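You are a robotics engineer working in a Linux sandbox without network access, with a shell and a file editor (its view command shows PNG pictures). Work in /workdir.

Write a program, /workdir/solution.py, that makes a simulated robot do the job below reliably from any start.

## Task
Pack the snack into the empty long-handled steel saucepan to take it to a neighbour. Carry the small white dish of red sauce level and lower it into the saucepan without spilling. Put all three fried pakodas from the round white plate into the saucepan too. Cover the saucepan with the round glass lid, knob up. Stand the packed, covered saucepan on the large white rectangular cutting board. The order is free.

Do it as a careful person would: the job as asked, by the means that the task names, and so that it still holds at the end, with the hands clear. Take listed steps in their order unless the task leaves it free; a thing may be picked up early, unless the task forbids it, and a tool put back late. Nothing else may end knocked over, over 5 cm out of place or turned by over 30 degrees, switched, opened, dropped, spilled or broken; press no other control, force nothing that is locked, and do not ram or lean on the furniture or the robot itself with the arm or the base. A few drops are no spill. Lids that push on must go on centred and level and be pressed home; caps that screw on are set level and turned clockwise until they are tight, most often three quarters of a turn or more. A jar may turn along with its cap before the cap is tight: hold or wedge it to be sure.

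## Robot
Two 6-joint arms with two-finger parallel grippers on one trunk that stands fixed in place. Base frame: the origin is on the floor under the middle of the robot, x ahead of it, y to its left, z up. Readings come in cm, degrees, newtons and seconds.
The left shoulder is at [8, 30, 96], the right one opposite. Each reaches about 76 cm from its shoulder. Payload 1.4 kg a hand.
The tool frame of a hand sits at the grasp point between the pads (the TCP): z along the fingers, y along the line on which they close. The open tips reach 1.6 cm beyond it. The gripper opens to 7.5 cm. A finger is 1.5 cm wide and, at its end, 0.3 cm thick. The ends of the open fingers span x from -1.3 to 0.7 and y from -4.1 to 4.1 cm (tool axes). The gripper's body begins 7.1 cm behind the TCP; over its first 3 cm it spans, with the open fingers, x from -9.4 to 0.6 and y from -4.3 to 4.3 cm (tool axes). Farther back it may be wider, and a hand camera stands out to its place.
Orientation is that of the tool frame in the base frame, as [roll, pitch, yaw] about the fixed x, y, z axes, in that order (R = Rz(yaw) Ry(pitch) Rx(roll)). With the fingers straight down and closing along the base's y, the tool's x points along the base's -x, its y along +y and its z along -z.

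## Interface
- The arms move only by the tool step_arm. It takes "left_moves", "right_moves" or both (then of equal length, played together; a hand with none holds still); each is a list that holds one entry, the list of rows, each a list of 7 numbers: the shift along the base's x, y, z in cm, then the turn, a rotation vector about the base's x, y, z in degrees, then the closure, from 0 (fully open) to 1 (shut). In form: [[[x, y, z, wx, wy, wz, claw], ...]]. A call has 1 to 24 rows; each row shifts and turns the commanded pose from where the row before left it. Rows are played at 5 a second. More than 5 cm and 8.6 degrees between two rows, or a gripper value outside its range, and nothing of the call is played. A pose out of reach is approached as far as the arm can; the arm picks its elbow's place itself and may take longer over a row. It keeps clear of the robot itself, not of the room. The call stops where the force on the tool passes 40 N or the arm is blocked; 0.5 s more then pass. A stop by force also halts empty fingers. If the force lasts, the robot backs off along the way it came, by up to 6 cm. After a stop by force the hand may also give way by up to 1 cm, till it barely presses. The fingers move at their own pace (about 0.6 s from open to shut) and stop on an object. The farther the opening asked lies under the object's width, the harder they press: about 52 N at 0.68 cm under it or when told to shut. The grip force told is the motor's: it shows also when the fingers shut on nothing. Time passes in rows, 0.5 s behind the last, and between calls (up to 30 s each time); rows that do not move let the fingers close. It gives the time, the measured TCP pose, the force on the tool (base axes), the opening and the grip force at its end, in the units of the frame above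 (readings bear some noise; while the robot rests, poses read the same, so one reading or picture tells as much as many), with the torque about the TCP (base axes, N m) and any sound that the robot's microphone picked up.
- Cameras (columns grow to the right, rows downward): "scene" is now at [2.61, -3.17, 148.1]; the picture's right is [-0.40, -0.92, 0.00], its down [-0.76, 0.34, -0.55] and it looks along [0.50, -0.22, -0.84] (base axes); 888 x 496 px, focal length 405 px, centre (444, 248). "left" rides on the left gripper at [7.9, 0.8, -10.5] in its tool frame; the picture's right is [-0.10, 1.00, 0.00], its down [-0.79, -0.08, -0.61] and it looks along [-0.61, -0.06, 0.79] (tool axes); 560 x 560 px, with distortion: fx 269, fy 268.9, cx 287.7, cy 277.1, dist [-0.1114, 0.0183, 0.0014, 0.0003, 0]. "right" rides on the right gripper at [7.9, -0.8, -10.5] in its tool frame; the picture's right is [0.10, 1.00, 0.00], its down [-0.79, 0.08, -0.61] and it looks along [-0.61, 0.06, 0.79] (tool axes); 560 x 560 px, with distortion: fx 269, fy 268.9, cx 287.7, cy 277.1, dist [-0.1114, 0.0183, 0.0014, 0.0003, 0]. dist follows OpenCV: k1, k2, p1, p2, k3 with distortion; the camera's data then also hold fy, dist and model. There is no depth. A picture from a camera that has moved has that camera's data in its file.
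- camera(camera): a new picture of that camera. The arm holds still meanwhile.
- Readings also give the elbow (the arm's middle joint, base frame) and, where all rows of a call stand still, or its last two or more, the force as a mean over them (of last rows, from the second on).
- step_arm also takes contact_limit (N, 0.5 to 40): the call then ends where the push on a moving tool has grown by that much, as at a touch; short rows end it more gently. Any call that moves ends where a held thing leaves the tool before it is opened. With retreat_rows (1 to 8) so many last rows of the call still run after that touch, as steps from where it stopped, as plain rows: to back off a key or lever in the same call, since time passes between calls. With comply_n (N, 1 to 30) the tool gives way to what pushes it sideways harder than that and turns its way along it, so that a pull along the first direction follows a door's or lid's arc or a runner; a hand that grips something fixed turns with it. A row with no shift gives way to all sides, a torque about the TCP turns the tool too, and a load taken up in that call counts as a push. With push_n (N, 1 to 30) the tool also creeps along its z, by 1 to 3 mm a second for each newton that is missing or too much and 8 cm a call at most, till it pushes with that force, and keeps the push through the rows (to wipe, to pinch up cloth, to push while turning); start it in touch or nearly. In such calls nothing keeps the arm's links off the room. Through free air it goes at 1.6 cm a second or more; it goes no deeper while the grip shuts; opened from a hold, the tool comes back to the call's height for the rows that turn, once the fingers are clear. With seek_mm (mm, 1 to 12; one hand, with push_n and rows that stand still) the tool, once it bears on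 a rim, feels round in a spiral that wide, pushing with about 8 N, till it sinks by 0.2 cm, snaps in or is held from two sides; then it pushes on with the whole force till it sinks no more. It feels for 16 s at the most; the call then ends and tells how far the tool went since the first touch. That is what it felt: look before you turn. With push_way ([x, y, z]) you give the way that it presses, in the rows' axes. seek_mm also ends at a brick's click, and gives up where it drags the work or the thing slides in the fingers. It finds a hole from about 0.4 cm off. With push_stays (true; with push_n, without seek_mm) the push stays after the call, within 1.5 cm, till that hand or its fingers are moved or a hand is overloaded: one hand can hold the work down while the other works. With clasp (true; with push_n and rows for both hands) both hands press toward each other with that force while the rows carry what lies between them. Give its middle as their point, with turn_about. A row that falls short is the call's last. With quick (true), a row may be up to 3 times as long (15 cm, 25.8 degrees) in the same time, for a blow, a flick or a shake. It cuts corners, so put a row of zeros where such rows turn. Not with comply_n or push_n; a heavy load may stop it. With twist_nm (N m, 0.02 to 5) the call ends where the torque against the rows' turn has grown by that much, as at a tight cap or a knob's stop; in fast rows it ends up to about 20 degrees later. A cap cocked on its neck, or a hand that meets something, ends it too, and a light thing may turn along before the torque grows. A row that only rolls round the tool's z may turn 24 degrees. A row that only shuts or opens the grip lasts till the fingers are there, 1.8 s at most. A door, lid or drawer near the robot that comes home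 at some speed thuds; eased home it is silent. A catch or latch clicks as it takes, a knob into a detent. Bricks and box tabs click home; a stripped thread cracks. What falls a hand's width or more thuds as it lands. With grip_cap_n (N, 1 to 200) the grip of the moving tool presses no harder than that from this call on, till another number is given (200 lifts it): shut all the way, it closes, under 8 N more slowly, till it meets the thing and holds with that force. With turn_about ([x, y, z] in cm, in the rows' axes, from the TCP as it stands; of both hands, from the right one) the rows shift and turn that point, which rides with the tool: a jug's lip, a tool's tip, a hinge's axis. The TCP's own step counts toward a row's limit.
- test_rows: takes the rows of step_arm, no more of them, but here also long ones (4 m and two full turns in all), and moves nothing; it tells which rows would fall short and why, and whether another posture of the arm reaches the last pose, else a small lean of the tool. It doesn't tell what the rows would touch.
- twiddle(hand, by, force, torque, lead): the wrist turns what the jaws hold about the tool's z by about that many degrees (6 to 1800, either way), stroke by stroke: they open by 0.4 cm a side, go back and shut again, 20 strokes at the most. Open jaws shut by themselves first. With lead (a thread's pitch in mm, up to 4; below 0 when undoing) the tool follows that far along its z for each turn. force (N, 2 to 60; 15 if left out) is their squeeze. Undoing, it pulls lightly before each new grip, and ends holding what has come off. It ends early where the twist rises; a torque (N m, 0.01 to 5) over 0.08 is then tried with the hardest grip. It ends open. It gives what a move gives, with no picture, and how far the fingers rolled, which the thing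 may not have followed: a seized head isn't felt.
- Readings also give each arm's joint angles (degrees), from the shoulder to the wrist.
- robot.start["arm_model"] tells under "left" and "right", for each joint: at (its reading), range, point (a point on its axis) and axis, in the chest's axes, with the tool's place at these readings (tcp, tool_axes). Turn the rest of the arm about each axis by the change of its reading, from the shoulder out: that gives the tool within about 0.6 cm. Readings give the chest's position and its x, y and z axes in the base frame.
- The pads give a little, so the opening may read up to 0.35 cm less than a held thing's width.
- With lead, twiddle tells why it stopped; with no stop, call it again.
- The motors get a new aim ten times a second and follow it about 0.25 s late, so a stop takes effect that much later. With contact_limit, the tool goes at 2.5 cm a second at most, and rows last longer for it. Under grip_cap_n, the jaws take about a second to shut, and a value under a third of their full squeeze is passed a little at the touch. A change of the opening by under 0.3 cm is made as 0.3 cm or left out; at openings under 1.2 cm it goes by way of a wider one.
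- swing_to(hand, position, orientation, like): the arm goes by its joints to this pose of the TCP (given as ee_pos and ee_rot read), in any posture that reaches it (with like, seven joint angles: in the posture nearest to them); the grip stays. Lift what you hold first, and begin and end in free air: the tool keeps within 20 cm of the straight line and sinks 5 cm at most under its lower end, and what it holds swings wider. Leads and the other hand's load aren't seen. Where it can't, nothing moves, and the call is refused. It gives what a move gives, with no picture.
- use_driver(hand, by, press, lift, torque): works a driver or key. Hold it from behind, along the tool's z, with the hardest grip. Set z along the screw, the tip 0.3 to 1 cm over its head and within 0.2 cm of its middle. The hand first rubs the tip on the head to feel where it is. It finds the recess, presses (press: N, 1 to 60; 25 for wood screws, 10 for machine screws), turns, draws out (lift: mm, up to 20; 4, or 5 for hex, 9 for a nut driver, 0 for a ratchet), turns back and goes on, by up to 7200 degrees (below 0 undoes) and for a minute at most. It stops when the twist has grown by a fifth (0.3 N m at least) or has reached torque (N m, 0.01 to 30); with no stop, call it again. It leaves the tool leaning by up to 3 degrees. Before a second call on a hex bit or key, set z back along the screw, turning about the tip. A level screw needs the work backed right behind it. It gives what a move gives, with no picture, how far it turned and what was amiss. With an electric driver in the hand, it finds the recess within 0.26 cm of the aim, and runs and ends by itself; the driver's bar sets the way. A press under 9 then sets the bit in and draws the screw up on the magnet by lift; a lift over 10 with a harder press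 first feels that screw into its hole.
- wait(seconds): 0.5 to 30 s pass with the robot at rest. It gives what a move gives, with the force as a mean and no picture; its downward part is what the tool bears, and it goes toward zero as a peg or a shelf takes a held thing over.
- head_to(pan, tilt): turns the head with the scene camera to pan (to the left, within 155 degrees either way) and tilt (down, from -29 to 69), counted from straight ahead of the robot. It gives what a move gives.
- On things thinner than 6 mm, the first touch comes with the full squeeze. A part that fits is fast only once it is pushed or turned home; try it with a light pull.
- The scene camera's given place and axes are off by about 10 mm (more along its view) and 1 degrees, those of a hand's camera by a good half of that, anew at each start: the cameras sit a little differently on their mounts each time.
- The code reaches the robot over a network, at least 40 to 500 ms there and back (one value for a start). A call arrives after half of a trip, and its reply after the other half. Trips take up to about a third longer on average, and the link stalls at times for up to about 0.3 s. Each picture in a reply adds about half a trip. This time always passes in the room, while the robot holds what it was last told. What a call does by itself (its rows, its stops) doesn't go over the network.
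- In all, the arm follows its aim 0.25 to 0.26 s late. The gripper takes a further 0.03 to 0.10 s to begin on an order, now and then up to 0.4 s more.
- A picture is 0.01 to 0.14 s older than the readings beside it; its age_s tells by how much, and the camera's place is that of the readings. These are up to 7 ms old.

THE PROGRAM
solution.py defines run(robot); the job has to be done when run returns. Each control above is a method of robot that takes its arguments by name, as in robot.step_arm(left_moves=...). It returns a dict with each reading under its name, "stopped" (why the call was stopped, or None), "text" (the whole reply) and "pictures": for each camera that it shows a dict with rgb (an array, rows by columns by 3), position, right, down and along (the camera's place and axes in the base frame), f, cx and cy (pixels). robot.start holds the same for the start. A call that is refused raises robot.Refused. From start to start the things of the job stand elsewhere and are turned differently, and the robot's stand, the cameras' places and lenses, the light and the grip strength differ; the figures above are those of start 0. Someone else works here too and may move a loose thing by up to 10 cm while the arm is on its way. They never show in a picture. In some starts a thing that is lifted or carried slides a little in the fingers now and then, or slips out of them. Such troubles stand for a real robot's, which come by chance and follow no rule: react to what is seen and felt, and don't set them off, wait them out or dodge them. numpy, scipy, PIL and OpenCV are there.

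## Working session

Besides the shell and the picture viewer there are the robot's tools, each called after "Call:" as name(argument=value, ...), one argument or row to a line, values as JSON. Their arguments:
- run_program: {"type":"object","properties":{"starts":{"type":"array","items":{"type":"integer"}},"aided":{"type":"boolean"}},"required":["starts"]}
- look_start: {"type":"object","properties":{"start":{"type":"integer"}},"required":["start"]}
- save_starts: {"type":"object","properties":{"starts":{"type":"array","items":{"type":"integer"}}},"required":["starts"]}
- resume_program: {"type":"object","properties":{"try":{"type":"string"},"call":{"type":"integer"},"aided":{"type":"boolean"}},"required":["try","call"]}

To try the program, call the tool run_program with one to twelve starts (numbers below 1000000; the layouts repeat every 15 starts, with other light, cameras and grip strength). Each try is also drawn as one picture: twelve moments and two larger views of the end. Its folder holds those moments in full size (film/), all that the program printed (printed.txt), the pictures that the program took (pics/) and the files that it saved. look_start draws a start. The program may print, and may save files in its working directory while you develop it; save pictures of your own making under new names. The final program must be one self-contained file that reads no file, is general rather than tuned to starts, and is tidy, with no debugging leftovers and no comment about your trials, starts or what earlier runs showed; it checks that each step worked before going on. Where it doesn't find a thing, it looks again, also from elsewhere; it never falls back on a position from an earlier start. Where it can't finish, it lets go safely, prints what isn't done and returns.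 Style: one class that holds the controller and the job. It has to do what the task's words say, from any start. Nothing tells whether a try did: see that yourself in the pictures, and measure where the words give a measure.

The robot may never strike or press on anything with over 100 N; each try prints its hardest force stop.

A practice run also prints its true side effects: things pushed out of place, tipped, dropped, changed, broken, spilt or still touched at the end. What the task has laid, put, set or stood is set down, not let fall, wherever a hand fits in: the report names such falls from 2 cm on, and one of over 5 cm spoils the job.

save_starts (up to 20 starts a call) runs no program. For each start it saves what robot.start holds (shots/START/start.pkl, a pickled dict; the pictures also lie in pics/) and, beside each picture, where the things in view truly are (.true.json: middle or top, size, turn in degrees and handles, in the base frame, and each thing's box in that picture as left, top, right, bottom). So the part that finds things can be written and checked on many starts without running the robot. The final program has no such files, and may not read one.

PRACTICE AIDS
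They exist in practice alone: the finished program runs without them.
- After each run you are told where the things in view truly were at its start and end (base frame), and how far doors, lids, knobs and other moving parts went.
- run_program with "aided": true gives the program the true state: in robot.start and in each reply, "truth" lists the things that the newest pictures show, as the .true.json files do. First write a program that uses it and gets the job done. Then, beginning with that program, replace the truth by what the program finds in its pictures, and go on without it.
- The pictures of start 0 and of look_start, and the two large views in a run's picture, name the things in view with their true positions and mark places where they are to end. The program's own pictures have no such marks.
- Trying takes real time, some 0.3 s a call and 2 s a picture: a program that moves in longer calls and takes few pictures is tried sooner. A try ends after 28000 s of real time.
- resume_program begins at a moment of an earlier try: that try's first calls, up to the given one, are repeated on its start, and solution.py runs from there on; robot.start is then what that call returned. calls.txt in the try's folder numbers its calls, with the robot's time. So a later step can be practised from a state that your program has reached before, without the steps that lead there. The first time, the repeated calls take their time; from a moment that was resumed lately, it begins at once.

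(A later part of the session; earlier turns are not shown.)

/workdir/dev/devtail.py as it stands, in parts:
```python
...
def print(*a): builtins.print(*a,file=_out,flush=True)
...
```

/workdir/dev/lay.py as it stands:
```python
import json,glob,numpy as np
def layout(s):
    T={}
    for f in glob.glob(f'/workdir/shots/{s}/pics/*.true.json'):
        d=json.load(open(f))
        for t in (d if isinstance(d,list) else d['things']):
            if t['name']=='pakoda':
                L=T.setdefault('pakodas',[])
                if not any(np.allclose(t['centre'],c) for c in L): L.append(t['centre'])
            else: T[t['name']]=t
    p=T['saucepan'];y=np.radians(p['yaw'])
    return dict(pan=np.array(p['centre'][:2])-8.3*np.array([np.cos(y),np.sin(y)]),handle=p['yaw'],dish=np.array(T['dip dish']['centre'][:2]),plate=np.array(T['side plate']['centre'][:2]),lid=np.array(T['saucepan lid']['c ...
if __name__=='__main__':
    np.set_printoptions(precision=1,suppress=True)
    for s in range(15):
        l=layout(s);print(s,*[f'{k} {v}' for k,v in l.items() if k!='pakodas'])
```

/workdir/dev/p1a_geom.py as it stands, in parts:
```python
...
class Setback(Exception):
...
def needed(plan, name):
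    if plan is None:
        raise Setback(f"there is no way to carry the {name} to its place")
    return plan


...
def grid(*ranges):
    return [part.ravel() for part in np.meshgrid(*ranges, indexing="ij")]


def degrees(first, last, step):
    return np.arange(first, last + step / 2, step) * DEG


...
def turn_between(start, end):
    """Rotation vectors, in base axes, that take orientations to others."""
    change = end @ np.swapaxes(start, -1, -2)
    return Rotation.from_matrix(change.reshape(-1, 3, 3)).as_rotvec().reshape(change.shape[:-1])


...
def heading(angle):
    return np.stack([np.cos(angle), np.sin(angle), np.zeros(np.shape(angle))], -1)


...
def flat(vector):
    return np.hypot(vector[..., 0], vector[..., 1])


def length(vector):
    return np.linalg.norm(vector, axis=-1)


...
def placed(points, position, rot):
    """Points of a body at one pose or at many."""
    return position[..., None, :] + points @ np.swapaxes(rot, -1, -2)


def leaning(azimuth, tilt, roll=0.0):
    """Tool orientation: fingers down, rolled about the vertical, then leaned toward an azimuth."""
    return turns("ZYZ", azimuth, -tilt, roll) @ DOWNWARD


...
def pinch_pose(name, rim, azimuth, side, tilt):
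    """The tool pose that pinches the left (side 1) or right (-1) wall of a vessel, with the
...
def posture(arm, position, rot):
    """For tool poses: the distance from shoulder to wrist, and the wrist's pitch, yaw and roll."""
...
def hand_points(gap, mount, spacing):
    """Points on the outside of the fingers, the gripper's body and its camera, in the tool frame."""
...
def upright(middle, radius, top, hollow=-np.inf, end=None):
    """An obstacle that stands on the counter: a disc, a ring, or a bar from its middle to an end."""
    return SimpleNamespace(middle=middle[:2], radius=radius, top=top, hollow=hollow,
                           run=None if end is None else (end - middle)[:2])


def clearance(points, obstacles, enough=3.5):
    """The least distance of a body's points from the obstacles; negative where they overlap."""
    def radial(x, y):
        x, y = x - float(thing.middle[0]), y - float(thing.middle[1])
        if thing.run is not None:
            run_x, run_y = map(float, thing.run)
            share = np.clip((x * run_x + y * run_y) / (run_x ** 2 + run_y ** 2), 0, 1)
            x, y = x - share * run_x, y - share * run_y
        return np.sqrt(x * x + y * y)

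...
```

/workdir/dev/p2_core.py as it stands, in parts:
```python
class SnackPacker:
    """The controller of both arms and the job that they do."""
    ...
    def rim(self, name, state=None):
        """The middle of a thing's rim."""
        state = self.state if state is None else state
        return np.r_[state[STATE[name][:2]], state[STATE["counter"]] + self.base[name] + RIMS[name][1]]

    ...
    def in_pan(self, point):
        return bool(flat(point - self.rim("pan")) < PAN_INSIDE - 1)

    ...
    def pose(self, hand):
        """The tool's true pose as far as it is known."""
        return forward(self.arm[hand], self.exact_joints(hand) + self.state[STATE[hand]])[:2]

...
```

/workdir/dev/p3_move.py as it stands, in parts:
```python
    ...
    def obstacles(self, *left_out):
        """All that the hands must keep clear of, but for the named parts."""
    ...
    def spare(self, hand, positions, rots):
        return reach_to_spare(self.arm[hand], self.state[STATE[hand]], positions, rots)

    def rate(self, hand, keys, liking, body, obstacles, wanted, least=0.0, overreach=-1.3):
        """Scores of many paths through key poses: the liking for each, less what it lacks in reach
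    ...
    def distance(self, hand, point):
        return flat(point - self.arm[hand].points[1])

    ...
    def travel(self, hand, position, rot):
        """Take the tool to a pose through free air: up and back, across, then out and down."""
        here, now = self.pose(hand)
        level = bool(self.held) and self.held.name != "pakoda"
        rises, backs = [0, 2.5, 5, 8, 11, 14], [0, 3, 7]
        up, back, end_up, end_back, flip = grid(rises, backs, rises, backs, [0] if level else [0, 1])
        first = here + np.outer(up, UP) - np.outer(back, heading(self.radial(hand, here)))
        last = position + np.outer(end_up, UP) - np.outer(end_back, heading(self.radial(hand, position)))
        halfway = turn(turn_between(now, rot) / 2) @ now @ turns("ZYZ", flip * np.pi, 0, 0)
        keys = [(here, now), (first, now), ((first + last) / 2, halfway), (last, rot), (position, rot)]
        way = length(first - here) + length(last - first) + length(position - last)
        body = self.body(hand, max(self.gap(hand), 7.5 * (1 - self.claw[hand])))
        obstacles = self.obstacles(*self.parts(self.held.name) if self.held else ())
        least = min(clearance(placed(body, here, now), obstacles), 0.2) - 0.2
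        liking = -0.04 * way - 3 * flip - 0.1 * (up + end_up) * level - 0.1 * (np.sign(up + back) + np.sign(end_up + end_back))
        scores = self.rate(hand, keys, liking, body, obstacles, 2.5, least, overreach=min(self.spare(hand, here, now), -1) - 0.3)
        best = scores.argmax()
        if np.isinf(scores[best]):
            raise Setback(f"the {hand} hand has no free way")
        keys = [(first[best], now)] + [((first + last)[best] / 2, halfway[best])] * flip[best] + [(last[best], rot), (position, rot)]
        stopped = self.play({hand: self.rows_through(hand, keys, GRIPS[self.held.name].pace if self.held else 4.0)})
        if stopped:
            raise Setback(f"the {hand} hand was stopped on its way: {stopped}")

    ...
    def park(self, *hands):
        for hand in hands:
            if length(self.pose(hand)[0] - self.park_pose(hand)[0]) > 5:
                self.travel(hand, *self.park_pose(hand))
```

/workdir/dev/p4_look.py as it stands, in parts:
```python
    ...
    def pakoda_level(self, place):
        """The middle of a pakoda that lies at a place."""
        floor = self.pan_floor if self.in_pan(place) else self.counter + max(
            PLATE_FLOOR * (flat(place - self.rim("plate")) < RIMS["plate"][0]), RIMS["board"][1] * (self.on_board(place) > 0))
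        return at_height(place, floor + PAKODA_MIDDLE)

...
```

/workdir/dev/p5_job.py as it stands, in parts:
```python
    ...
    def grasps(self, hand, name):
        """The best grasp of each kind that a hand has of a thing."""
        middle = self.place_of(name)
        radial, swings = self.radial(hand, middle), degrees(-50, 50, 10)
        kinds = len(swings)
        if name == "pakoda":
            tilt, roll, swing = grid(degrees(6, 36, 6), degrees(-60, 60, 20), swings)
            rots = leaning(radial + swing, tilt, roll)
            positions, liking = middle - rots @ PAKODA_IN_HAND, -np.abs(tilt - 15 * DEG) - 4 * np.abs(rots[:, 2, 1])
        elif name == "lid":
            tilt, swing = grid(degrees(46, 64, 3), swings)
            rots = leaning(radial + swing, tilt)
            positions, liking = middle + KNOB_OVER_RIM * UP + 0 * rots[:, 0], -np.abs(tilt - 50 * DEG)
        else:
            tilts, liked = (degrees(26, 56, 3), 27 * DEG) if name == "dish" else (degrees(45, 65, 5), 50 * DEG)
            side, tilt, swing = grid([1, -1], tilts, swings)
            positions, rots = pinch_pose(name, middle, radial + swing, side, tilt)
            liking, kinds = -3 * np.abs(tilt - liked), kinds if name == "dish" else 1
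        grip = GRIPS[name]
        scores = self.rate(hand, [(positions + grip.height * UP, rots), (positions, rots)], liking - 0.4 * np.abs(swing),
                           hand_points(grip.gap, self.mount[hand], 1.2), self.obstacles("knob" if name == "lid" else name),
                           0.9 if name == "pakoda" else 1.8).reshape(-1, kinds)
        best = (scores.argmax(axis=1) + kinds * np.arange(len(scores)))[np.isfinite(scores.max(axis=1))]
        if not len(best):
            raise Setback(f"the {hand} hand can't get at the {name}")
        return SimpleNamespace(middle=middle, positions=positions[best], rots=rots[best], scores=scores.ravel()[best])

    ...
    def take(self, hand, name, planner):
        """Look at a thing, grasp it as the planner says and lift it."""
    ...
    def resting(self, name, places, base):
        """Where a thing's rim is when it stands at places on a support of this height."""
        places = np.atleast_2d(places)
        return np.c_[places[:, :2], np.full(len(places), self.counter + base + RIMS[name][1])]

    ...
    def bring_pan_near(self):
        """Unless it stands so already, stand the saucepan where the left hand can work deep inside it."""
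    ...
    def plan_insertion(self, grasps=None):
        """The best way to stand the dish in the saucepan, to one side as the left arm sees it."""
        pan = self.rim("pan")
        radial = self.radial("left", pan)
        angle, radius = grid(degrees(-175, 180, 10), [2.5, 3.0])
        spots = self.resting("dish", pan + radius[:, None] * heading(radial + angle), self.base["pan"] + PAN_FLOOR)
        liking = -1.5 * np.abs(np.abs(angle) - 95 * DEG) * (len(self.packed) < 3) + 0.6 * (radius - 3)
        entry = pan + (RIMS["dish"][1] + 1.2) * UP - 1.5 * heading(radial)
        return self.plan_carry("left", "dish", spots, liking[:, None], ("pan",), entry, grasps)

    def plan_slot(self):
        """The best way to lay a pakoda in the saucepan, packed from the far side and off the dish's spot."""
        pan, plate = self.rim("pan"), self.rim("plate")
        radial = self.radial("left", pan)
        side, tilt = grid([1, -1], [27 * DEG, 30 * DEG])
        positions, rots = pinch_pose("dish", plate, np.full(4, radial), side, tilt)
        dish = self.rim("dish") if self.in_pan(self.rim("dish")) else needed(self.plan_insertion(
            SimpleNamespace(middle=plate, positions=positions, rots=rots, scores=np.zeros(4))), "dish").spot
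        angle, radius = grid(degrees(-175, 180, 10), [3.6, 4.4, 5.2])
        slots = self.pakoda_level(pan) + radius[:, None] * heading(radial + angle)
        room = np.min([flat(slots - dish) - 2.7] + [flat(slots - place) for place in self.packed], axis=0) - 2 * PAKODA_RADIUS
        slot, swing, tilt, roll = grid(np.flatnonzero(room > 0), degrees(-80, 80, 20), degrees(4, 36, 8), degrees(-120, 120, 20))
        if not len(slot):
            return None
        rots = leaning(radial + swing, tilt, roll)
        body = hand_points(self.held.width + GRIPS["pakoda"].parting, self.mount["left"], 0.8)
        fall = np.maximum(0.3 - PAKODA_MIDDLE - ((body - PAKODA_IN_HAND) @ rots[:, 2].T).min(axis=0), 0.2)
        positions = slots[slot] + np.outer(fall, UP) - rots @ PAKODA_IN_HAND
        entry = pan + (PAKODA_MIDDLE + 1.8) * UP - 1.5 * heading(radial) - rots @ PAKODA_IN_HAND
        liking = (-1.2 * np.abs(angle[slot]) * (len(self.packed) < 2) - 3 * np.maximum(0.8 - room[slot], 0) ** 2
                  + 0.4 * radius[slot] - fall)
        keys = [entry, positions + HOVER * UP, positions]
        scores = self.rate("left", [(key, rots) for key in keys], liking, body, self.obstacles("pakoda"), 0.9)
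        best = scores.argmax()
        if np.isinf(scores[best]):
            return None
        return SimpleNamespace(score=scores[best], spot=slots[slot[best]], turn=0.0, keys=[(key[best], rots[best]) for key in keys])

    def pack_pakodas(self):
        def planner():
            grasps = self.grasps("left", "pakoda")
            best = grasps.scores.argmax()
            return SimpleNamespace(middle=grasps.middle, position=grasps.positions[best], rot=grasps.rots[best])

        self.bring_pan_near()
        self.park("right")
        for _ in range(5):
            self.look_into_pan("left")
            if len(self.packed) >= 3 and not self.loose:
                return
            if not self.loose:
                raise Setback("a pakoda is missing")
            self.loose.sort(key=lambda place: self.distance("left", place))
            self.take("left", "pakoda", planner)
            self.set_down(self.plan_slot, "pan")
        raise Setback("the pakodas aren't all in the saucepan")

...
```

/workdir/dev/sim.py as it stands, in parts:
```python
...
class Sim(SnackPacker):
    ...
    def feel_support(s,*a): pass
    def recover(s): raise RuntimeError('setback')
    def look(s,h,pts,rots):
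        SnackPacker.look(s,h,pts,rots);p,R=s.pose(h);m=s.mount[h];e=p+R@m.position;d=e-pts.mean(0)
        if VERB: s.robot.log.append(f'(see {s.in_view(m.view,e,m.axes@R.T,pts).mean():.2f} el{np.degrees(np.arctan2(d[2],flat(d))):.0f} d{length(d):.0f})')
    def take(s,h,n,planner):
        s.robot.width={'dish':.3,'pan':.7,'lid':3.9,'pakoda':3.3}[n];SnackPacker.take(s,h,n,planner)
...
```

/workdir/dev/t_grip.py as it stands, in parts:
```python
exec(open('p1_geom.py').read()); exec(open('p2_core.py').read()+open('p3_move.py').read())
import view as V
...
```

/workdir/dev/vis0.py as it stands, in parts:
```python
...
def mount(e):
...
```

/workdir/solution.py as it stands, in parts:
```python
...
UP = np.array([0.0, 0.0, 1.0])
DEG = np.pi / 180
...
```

```bash
cd /workdir/dev; python3 - <<'E'
s=open('sim.py').read()
s=s.replace("def recover(s): raise RuntimeError('setback')","def recover(s): raise RuntimeError('setback')\n    def travel(s,h,p,R):\n        try: SnackPacker.travel(s,h,p,R)\n        except Setback:\n            a,A=s.pose(h);print('TRAVEL',a,np.array(posture(s.arm[h],a,A))/[1,DEG,DEG,DEG],p,np.array(posture(s.arm[h],p,R))/[1,DEG,DEG,DEG],s.spare(h,a,A),s.spare(h,p,R),length(turn_between(A,R))/DEG,traceback.extract_stack()[-2].name);raise")
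open('sim.py','w').write(s)
E
(OMP_NUM_THREADS=1 python3 sim.py "[1,2,4]" & OMP_NUM_THREADS=1 python3 sim.py "[5,8,14]"; wait)
```

```text
TRAVEL [ 40.91  -9.34 103.8 ] [ 48.22 -24.42  -0.34   0.41] [ 20.  54. 106.] [ 37.4  -12.74  -2.85   4.94] 2.3430883613178537 3.8986966217722445 104.25019221090342 park
Setback: the left hand has no free way
1 d59.5 hd-175.0 T18 calls5 elbow56 cpu1
Setback: there is no way to carry the pakoda to its place
2 d50.1 hd-101.0 T118 calls43 elbow46 cpu8 
   pak-> r5.2@-45 room0.7 sp1.9 sc0.0 
   pak-> r4.4@-95 room0.7 sp1.7 sc-1.2
TRAVEL [ 39.26  -6.91 101.05] [ 48.06 -16.48   1.51  22.39] [ 20.  54. 106.] [ 37.4  -12.74  -2.85   4.94] 2.503792151657059 3.8986966217722445 124.53673110942516 park
Setback: the left hand has no free way
4 d52.5 hd0.0 T222 calls87 elbow43 cpu13 
   pan th51 sw21 sp7.4 -> [39.1 -6. ] d47.6 hd-56 room3.5 sp4.5 sc-0.3 
   pak-> r5.2@-65 room0.7 sp0.8 sc0.3 
   pak-> r4.4@-115 room0.7 sp1.3 sc-1.7 
   pak-> r5.2@-25 room0.3 sp6.4 sc-2.1 
   dish th36 sw-8 sp1.7 -> [46.5 16.3] d40.8 hd-56 room2.9 sp10.6 sc0.0 
   dish th28 sw25 sp8.9 -> r3.0@75 room0.6 sp1.5 sc-0.7
5 d52.4 hd0.0 T293 calls115 elbow44 cpu18 
   pan th51 sw19 sp10.1 -> [44.8 -1. ] d48.1 hd-48 room3.5 sp7.2 sc-0.2 
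   pak-> r5.2@-65 room0.7 sp0.5 sc0.1 
   pak-> r4.4@-115 room0.7 sp0.7 sc-1.7 
   pak-> r5.2@-25 room0.3 sp6.4 sc-2.1 
   dish th39 sw4 sp2.0 -> [51.5 21.3] d44.3 hd-48 room2.8 sp11.9 sc0.0 
   dish th28 sw25 sp8.3 -> r3.0@75 room0.6 sp1.0 sc-0.8 
   pan th51 sw-19 sp10.2 -> [ 69.2 -29.6] d61.2 hd-72 room3.5 sp1.6 sc-0.4 
   lid th61 sw-40 sp2.2 -> r0.0@-0 room3.3 sp1.3 sc-0.1
8 d52.4 hd0.0 T299 calls116 elbow45 cpu15 
   pan th51 sw19 sp10.1 -> [45.2  0. ] d47.8 hd-48 room3.5 sp7.0 sc-0.2 
   pak-> r5.2@65 room0.7 sp0.6 sc0.2 
   pak-> r4.4@115 room0.7 sp0.9 sc-1.7 
   pak-> r5.2@25 room0.3 sp6.4 sc-2.1 
   dish th48 sw-18 sp2.2 -> [51.5 21.3] d44.3 hd-48 room2.7 sp7.0 sc0.0 
   dish th28 sw-25 sp8.3 -> r3.0@-75 room0.6 sp1.0 sc-0.8 
   pan th51 sw-19 sp10.2 -> [ 69.2 -29.6] d61.2 hd-72 room3.5 sp1.8 sc-0.4 
   lid th61 sw0 sp1.4 -> r0.0@-0 room3.3 sp1.4 sc-0.0
Setback: there is no way to carry the pakoda to its place
14 d52.1 hd150.0 T148 calls55 elbow38 cpu10 
   pan th51 sw20 sp9.9 -> [44.2 -2. ] d48.3 hd-162 room3.5 sp0.7 sc-0.3 
   pak-> r5.2@-45 room0.7 sp1.9 sc0.1 
   pak-> r5.2@-105 room0.7 sp1.2 sc-1.2
```

```bash
cd /workdir/dev; cat > t5.py <<'E'
import sys;sys.argv=['x','[]']
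exec(open('sim.py').read())
for dist in (46,48,51):
  l=lay.layout(0);l['pan']=np.array([8,30])+dist*heading(-38*DEG)[:2];l['handle']=-100;b=Sim(l);pan=b.rim('pan');radial=b.radial('left',pan)
  body=hand_points(4.1,b.mount['left'],.8);obs=b.obstacles('pakoda','others','plate','dish');print(dist)
  for r in (3.6,4.4,5.2,5.8):
    row=[]
    for a in range(0,181,15):
        slot=b.pakoda_level(pan)+r*heading(radial+a*DEG)
        swing,tilt,roll=grid(degrees(-80,80,10),degrees(0,40,5),degrees(-120,120,10));rots=leaning(radial+swing,tilt,roll)
        fall=np.maximum(0.3-PAKODA_MIDDLE-((body-PAKODA_IN_HAND)@rots[:,2].T).min(axis=0),0.2)
        P=slot+np.outer(fall,UP)-rots@PAKODA_IN_HAND;E=pan+(PAKODA_MIDDLE+1.8)*UP-1.5*heading(radial)-rots@PAKODA_IN_HAND
        ok=(np.minimum(b.spare('left',E,rots),b.spare('left',P,rots))>0.3)&(fall<1.0)
        room=clearance(placed(body,P[ok],rots[ok]),b.obstacles('pakoda','others','plate','dish','floors','counter'));k=room.argmax()
        row.append(f'{room[k]:4.1f}')
    print(r,*row)
E
OMP_NUM_THREADS=1 python3 t5.py
```

```text
46
3.6  0.8  1.1  1.1  1.1  1.1  1.1  1.1  1.1  1.1  1.1  0.4  0.0 -0.2
4.4  1.0  1.0  1.1  1.1  1.1  1.1  1.1  1.1  1.1  0.7  0.1 -0.3 -0.3
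5.2  0.4  0.5  0.5  0.7  1.0  0.9  0.9  0.8  0.7  0.1 -0.3 -0.3 -0.3
5.8 -0.1 -0.1 -0.0  0.2  0.5  0.6  0.5  0.4  0.2 -0.1 -0.3 -0.3 -0.3
48
3.6  0.8  1.1  1.1  1.1  1.1  1.1  1.1  1.1  1.1  0.5  0.1 -0.2 -0.3
4.4  1.0  1.0  1.1  1.1  1.1  1.1  1.1  1.0  0.9  0.2 -0.3 -0.3 -0.3
5.2  0.4  0.5  0.5  0.7  1.0  0.9  0.8  0.7  0.5 -0.3 -0.3 -0.3 -0.3
5.8 -0.1 -0.1 -0.0  0.2  0.5  0.6  0.5  0.4  0.0 -0.3 -0.3 -0.3 -0.3
51
3.6  0.8  1.1  1.1  1.1  1.1  1.1  1.1  1.1  0.5 -0.0 -0.2 -0.2 -0.3
4.4  1.0  1.0  1.1  1.1  1.1  1.1  1.1  1.0  0.3 -0.3 -0.3 -0.3 -0.3
5.2  0.4  0.5  0.5  0.7  0.8  0.9  0.7  0.6  0.0 -0.3 -0.3 -0.3 -0.3
5.8 -0.1 -0.1 -0.0  0.2  0.5  0.6  0.5  0.2 -0.3 -0.3 -0.3 -0.3 -0.3
```

```bash
cd /workdir/dev; cat > t6.py <<'E'
import sys;sys.argv=['x','[]']
exec(open('sim.py').read())
print('      ',*[f'{a:10d}' for a in range(60,151,15)])
for dist in (46,48,50,52.5):
  l=lay.layout(0);l['pan']=np.array([8,30])+dist*heading(-38*DEG)[:2];l['handle']=-100;b=Sim(l);pan=b.rim('pan');radial=b.radial('left',pan)
  body=hand_points(1.6,b.mount['left'],.7)
  for r in (2.5,3.0):
    row=[]
    for a in range(60,151,15):
        spot=b.resting('dish',pan+r*heading(radial-a*DEG),PAN_FLOOR)[0]
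        side,swing,tilt=grid([1,-1],degrees(-80,80,5),degrees(14,36,2));P,rots=pinch_pose('dish',spot,radial+swing,side,tilt)
        E=P+pan+(2.95+1.2)*UP-1.5*heading(radial)-spot
        sp=np.minimum(b.spare('left',E,rots),b.spare('left',P,rots));ok=sp>0.3
        room=clearance(placed(body,P[ok],rots[ok]),b.obstacles('pakoda','others','plate','dish','floors','counter'));k=room.argmax()
        row.append(f'{room[k]:4.1f}/{tilt[ok][k]/DEG:.0f}/{swing[ok][k]/DEG:3.0f}')
    print(dist,r,*row)
E
OMP_NUM_THREADS=1 python3 t6.py
```

```text
               60         75         90        105        120        135        150
46 2.5  0.3/18/ 20  0.3/18/  5  0.3/16/ 10  0.3/16/ 10  0.0/20/  0 -0.1/16/ 10 -0.2/24/-10
46 3.0  0.7/22/ 15  0.7/22/  0  0.6/22/ -5  0.3/14/ 20  0.1/20/  0 -0.1/16/ 10 -0.2/24/-10
48 2.5  0.3/18/ 20  0.3/16/ 25  0.3/16/ 25  0.1/18/ 15 -0.1/16/ 25 -0.2/24/  5 -0.3/32/-15
48 3.0  0.7/22/ 15  0.7/20/ 10  0.4/28/-10  0.2/18/ 15 -0.1/24/  0 -0.2/24/  5 -0.3/28/ -5
50 2.5  0.3/16/ 40  0.3/16/ 40  0.1/20/ 25 -0.1/24/ 10 -0.2/24/ 20 -0.3/26/  5 -0.3/30/ -5
50 3.0  0.7/20/ 25  0.5/26/  5  0.2/32/-10 -0.1/24/ 15 -0.2/24/ 20 -0.3/26/  5 -0.3/34/-10
52.5 2.5 -0.0/26/ 20 -0.1/24/ 40 -0.1/26/ 20 -0.2/24/ 35 -0.3/26/ 20 -0.3/32/  0 -0.4/32/  5
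52.5 3.0  0.5/26/ 20  0.3/30/  5 -0.0/36/-10 -0.2/24/ 35 -0.3/36/-10 -0.3/34/  5 -0.4/36/-10
```

```bash
cd /workdir/dev; python3 - <<'E'
s=open('p5_job.py').read()
i=s.index('    def plan_slot(');j=s.index('        self.bring_pan_near()\n        self.park("right")')
s=s[:i]+'''    def dish_spot(self):
        """Where in the saucepan the dish stands or is going to stand."""
        if self.in_pan(self.rim("dish")):
            return self.rim("dish")
        side, tilt = grid([1, -1], degrees(23, 29, 3))
        positions, rots = pinch_pose("dish", np.zeros(3), np.full(len(side), self.radial("left", self.rim("pan"))), side, tilt)
        grasps = SimpleNamespace(middle=np.zeros(3), positions=positions, rots=rots, scores=np.zeros(len(side)))
        return needed(self.plan_insertion(grasps), "dish").spot

    def plan_slot(self):
        """The best way to lay a pakoda in the saucepan. The side away from the dish's spot is
        filled from as near to the left shoulder as the hand gets."""
        pan = self.rim("pan")
        radial = self.radial("left", pan)
        angle, radius = grid(degrees(-135, 135, 7.5), [3.8, 4.5, 5.2])
        slots = self.pakoda_level(pan) + radius[:, None] * heading(radial + angle)
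        room = np.min([flat(slots - self.dish_spot()) - 2.5] + [flat(slots - place) for place in self.packed], axis=0)
        room -= 2 * PAKODA_RADIUS
        slot, swing, tilt, roll = grid(np.flatnonzero(room > -0.8), degrees(-80, 80, 20), degrees(4, 36, 8),
                                       degrees(-120, 120, 15))
        if not len(slot):
            return None
        rots = leaning(radial + swing, tilt, roll)
        body = hand_points((self.held.width if self.held else 3.4) + GRIPS["pakoda"].parting, self.mount["left"], 0.8)
        fall = np.maximum(0.3 - PAKODA_MIDDLE - ((body - PAKODA_IN_HAND) @ rots[:, 2].T).min(axis=0), 0.2)
        positions = slots[slot] + np.outer(fall, UP) - rots @ PAKODA_IN_HAND
        entry = pan + (PAKODA_MIDDLE + 1.8) * UP - 1.5 * heading(radial) - rots @ PAKODA_IN_HAND
        liking = 2 * np.abs(angle[slot]) - 3 * np.maximum(0.6 - room[slot], 0) ** 2 + 0.4 * radius[slot] - fall
        keys = [entry, positions + HOVER * UP, positions]
        obstacles = self.obstacles("pakoda", "packed") + [upright(place, 0.6, place[2] + 0.4) for place in self.packed]
        scores = self.rate("left", [(key, rots) for key in keys], liking, body, obstacles, 0.9)
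        best = scores.argmax()
        if np.isinf(scores[best]):
            return None
        return SimpleNamespace(score=scores[best], spot=slots[slot[best]], turn=0.0,
                               keys=[(key[best], rots[best]) for key in keys])

    def pack_pakodas(self):
        def planner():
            grasps = self.grasps("left", "pakoda")
            best = (grasps.scores - 0.8 * length(turn_between(grasps.rots, slot.keys[0][1]))).argmax()
            return SimpleNamespace(middle=grasps.middle, position=grasps.positions[best], rot=grasps.rots[best])

'''+s[j:]
s=s.replace('''            self.take("left", "pakoda", planner)''','''            slot = needed(self.plan_slot(), "pakoda")
            self.take("left", "pakoda", planner)''')
s=s.replace('grid(degrees(6, 36, 6), degrees(-60, 60, 20), swings)','grid(degrees(4, 34, 6), degrees(-100, 100, 20), swings)')
s=s.replace('-np.abs(tilt - 15 * DEG) - 4 * np.abs(rots[:, 2, 1])','-np.abs(tilt - 15 * DEG) - 2 * np.abs(rots[:, 2, 1])')
s=s.replace('(degrees(26, 56, 3), 27 * DEG)','(degrees(23, 56, 3), 26 * DEG)')
s=s.replace('grid(degrees(-175, 180, 10), [2.5, 3.0])','grid(degrees(-175, 180, 10), [2.7, 3.1])').replace('-1.5 * np.abs(np.abs(angle) - 95 * DEG) * (len(self.packed) < 3) + 0.6 * (radius - 3)','-2 * np.abs(np.abs(angle) - 85 * DEG) * (len(self.packed) < 3) + 0.6 * (radius - 3)')
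open('p5_job.py','w').write(s)
m=open('p3_move.py').read()
m=m.replace('''        keys = [(here, now), (first, now), ((first + last) / 2, halfway), (last, rot), (position, rot)]
''','''        middle = (first + last) / 2
        bulge = np.maximum(np.minimum(self.distance(hand, first), self.distance(hand, last)) - 3 - self.distance(hand, middle), 0)
        middle += bulge[:, None] * heading(self.radial(hand, middle))
        keys = [(here, now), (first, now), (middle, halfway), (last, rot), (position, rot)]
''').replace('''[((first + last)[best] / 2, halfway[best])] * flip[best] + [(last[best], rot), (position, rot)]''','''[(middle[best], halfway[best])] * bool(flip[best] or bulge[best])
        keys += [(last[best], rot), (position, rot)]''')
open('p3_move.py','w').write(m)
E
(OMP_NUM_THREADS=1 python3 sim.py "[0,1,2,3,4,5,6,7]" >/tmp/a & OMP_NUM_THREADS=1 python3 sim.py "[8,9,10,11,12,13,14]" >/tmp/b; wait); cat /tmp/a /tmp/b | tr -d '\n' | sed 's/\([0-9]* d[0-9.]* hd[-0-9.]* T\)/\n\1/g; s/  */ /g; s/ sp[0-9]\{2\}\.[0-9]//g; s/ sp[2-9]\.[0-9]//g; s/ room[2-9]\.[0-9]//g; s/ sc-\?0\.[0-9]//g'
```

```text
0 d52.7 hd172.0 T298 calls116 elbow43 cpu35 pan th51 sw20 -> [45.1 0. ] d47.7 hd-156 pak-> r4.5@-120 room0.6 sp1.0 sc4.8 pak-> r5.2@-60 room-0.1 sp0.9 sc3.7 pak-> r4.5@-15 room0.6 dish th42 sw-5 -> [51.5 21.3] d44.3 hd-156 dish th28 sw25 -> r3.1@65 room0.6 pan th51 sw-28 -> [ 69.2 -31.1] d61.2 hd-140 lid th61 sw0 sp0.8 -> r0.0@1 sp0.9 sc0.
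01 d59.5 hd-175.0 T300 calls116 elbow42 cpu29 pan th51 sw20 -> [44. -3.] d48.8 hd-159 pak-> r4.5@-112 room0.6 sp0.6 sc4.5 pak-> r5.2@-60 room-0.5 sp0.4 sc3.5 pak-> r4.5@-22 room0.2 dish th45 sw-4 sp1.4 -> [51.5 16.3] d45.6 hd-159 dish th28 sw25 -> r3.1@55 room0.4 pan th51 sw-29 -> [ 69.2 -30.1] d61.2 hd-135 lid th61 sw0 sp1.1 -> r0.0@0 sp1.2 sc-0.
02 d50.1 hd-101.0 T272 calls104 elbow37 cpu25 pak-> r4.5@-113 room0.7 sp1.4 sc4.5 pak-> r5.2@-60 room-0.3 sc3.4 pak-> r5.2@-23 room0.0 sp0.6 dish th45 sw-4 sp0.9 -> [56.5 26.3] d48.6 hd-101 dish th28 sw24 -> r3.1@75 room0.5 sp0.5 pan th51 sw-18 -> [ 72.8 -29.1] d64.8 hd-101 sp0.9 sc-7.4 lid th64 sw0 -> r0.0@-1 sp0.1 sc-0.
83 d52.3 hd-163.0 T296 calls115 elbow45 cpu31 pan th51 sw20 -> [43.7 -2. ] d47.9 hd-155 pak-> r4.5@-120 room0.6 sp0.9 sc4.8 pak-> r5.2@-60 room-0.1 sp0.8 sc3.7 pak-> r4.5@-15 room0.6 dish th39 sw4 -> [51.5 21.3] d44.3 hd-155 dish th28 sw25 -> r3.1@65 room0.6 pan th51 sw-29 -> [ 69.2 -29.6] d61.2 hd-139 lid th61 sw10 sp0.8 -> r0.0@-0 sp1.4 sc0.
04 d52.5 hd0.0 T296 calls115 elbow42 cpu31 pan th51 sw21 -> [39.1 -6. ] d47.6 hd-56 pak-> r3.8@-128 room0.6 sp0.4 sc4.9 pak-> r5.2@-75 room-0.5 sc3.8 pak-> r4.5@-30 room0.5 sc1.7 dish th36 sw-8 sp1.7 -> [46.5 16.3] d40.8 hd-56 dish th28 sw25 -> r3.1@85 room0.5 sp1.5 pan th51 sw-21 -> [ 64.9 -37.6] d57.4 hd-72 lid th61 sw-40 sp0.9 -> r0.0@7 sp1.0 sc-0.
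05 d52.4 hd0.0 T293 calls115 elbow44 cpu31 pan th51 sw19 -> [44.8 -1. ] d48.1 hd-48 pak-> r4.5@-120 room0.6 sp0.7 sc4.8 pak-> r5.2@-60 room-0.1 sp0.7 sc3.7 pak-> r4.5@-15 room0.6 dish th39 sw4 -> [51.5 21.3] d44.3 hd-48 dish th28 sw25 -> r3.1@65 room0.6 pan th51 sw-19 -> [ 69.2 -29.6] d61.2 hd-72 sp1.6 lid th61 sw-40 -> r0.0@-0 sp1.3 sc-0.
16 d52.5 hd0.0 T298 calls116 elbow44 cpu35 pan th51 sw21 -> [41.2 -5. ] d48.2 hd-56 pak-> r4.5@-120 room0.6 sp0.7 sc4.8 pak-> r5.2@-60 room-0.1 sp0.7 sc3.7 pak-> r4.5@-15 room0.6 dish th36 sw-8 sp1.7 -> [46.5 16.3] d40.8 hd-56 dish th25 sw28 -> r3.1@65 room0.6 sp1.1 pan th51 sw-20 -> [ 64.9 -37.6] d57.4 hd-72 lid th61 sw0 sp1.6 -> r0.0@7 sc0.
07 d55.9 hd0.0 T297 calls116 elbow42 cpu33 pan th51 sw20 -> [44.5 -3. ] d49.2 hd-56 sc-1.0 pak-> r4.5@-112 room0.7 sc4.5 pak-> r5.2@-60 room-0.3 sc3.4 pak-> r4.5@-22 room0.2 dish th45 sw-4 sp1.4 -> [51.5 16.3] d45.6 hd-56 dish th28 sw25 -> r3.1@55 room0.4 pan th51 sw-19 -> [ 69.2 -30.1] d61.2 hd-72 lid th61 sw0 sp1.9 -> r0.0@0 sp1.1 sc-0.
08 d52.4 hd0.0 T296 calls115 elbow46 cpu33 pan th51 sw19 -> [45.2 0. ] d47.8 hd-48 pak-> r4.5@-120 room0.6 sp0.9 sc4.8 pak-> r5.2@-60 room-0.1 sp0.8 sc3.7 pak-> r4.5@-15 room0.6 dish th48 sw-18 -> [51.5 21.3] d44.3 hd-48 dish th28 sw25 -> r3.1@65 room0.6 pan th51 sw-19 -> [ 69.2 -29.6] d61.2 hd-72 sp1.8 lid th61 sw0 sp1.4 -> r0.0@-0 sp1.4 sc-0.
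09 d54.7 hd178.0 T295 calls115 elbow43 cpu32 pan th51 sw20 -> [45.1 0. ] d47.7 hd-158 pak-> r4.5@-120 room0.6 sp1.0 sc4.8 pak-> r5.2@-60 room-0.1 sp0.9 sc3.7 pak-> r4.5@-15 room0.6 dish th42 sw-5 -> [51.5 21.3] d44.3 hd-158 dish th28 sw25 -> r3.1@65 room0.6 pan th51 sw-28 -> [ 69.2 -29.6] d61.2 hd-134 lid th61 sw-30 sp1.1 -> r0.0@-0 sp1.0 sc-0.
010 d49.2 hd0.0 T300 calls116 elbow43 cpu30 pan th51 sw18 -> [47. 2.] d48.0 hd-48 pak-> r4.5@-120 room0.6 sp0.7 sc4.8 pak-> r5.2@-60 room-0.1 sp0.7 sc3.7 pak-> r4.5@-15 room0.6 dish th36 sw-8 sp1.6 -> [51.5 26.3] d43.6 hd-48 dish th28 sw25 -> r3.1@65 room0.6 sp1.9 pan th51 sw-18 -> [ 69.2 -27.6] d61.2 hd-72 sp1.5 lid th61 sw0 -> r0.0@-2 sp0.9 sc-0.
011 d46.3 hd0.0 T292 calls115 elbow43 cpu30 pan th51 sw18 -> [47. 5.] d46.3 hd-40 pak-> r3.8@-128 room0.6 sp1.2 sc5.0 pak-> r5.2@-75 room-0.5 sc3.8 pak-> r4.5@-30 room0.5 sc1.7 dish th31 sw-1 sp1.6 -> [51.5 31.3] d43.5 hd-40 dish th28 sw25 -> r3.1@65 room0.4 sc-1.1 pan th51 sw-18 -> [ 68.5 -24.1] d60.8 hd-64 sp1.8 lid th61 sw0 sp1.8 -> r0.0@-5 sp1.4 sc0.
012 d53.0 hd-168.0 T296 calls116 elbow42 cpu28 pan th51 sw20 -> [44.7 -3. ] d49.4 hd-160 sc-1.1 pak-> r4.5@-112 room0.7 sc4.5 pak-> r5.2@-60 room-0.3 sc3.4 pak-> r4.5@-23 room0.2 dish th45 sw-4 sp1.4 -> [51.5 16.3] d45.6 hd-160 dish th28 sw25 -> r3.1@55 room0.4 pan th51 sw-29 -> [ 69.2 -30.1] d61.2 hd-136 lid th61 sw-20 -> r0.0@0 sp0.9 sc-0.
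013 d51.2 hd176.0 T295 calls115 elbow43 cpu34 pan th51 sw19 -> [45.1 0. ] d47.7 hd-152 pak-> r4.5@-120 room0.6 sp1.0 sc4.8 pak-> r5.2@-60 room-0.1 sp0.9 sc3.7 pak-> r4.5@-15 room0.6 dish th45 sw17 sp1.5 -> [51.5 26.3] d43.6 hd-152 dish th25 sw28 -> r3.1@65 room0.7 sp1.6 pan th51 sw-19 -> [ 69.2 -27.6] d61.2 hd-136 lid th61 sw-30 sp1.6 -> r0.0@-2 sp1.0 sc-0.
014 d52.1 hd150.0 T298 calls115 elbow38 cpu32 pan th51 sw20 -> [44.2 -2. ] d48.3 hd-162 sp0.7 pak-> r4.5@120 room0.6 sp0.5 sc4.7 pak-> r5.2@60 room-0.1 sp0.6 sc3.7 pak-> r4.5@22 room0.2 dish th51 sw29 sp1.8 -> [51.5 26.3] d43.6 hd-162 dish th25 sw-28 -> r3.1@-65 room0.5 sp1.6 pan th51 sw19 -> [ 69.2 -27.6] d61.2 hd142 lid th61 sw-40 -> r0.0@-2 sp1.4
```

```bash
cd /workdir; ls dev; wc -l dev/p[0-9]*.py dev/devtail.py; cat dev/mk.sh
```

```text
base.py
devtail.py
e1.py
e2.py
e3.py
e4.py
e5.py
e6.py
e7.py
errfit.py
fing.py
kin.py
known_views.pkl
lay.py
mk.sh
off.py
old_p1.txt
old_p1_geom.txt
p1a_geom.py
p1c_old.txt
p1c_pics.py
p2_core.py
p3_move.py
p4_look.py
p5_job.py
prof.py
sim.py
t1.py
t2.py
t3.py
t4.py
t5.py
t6.py
t_arm.py
t_clear.py
t_clear2.py
t_dbg.py
t_grip.py
t_head.py
t_prof.py
t_prof2.py
t_vis.py
true_poses.pkl
view.py
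vis0.py
  312 dev/p1a_geom.py
  215 dev/p1c_pics.py
  231 dev/p2_core.py
  165 dev/p3_move.py
  110 dev/p4_look.py
  304 dev/p5_job.py
   58 dev/devtail.py
 1395 total
#!/bin/bash
cd /workdir/dev; cat p[0-9]*.py devtail.py "$@" > ../solution.py
```

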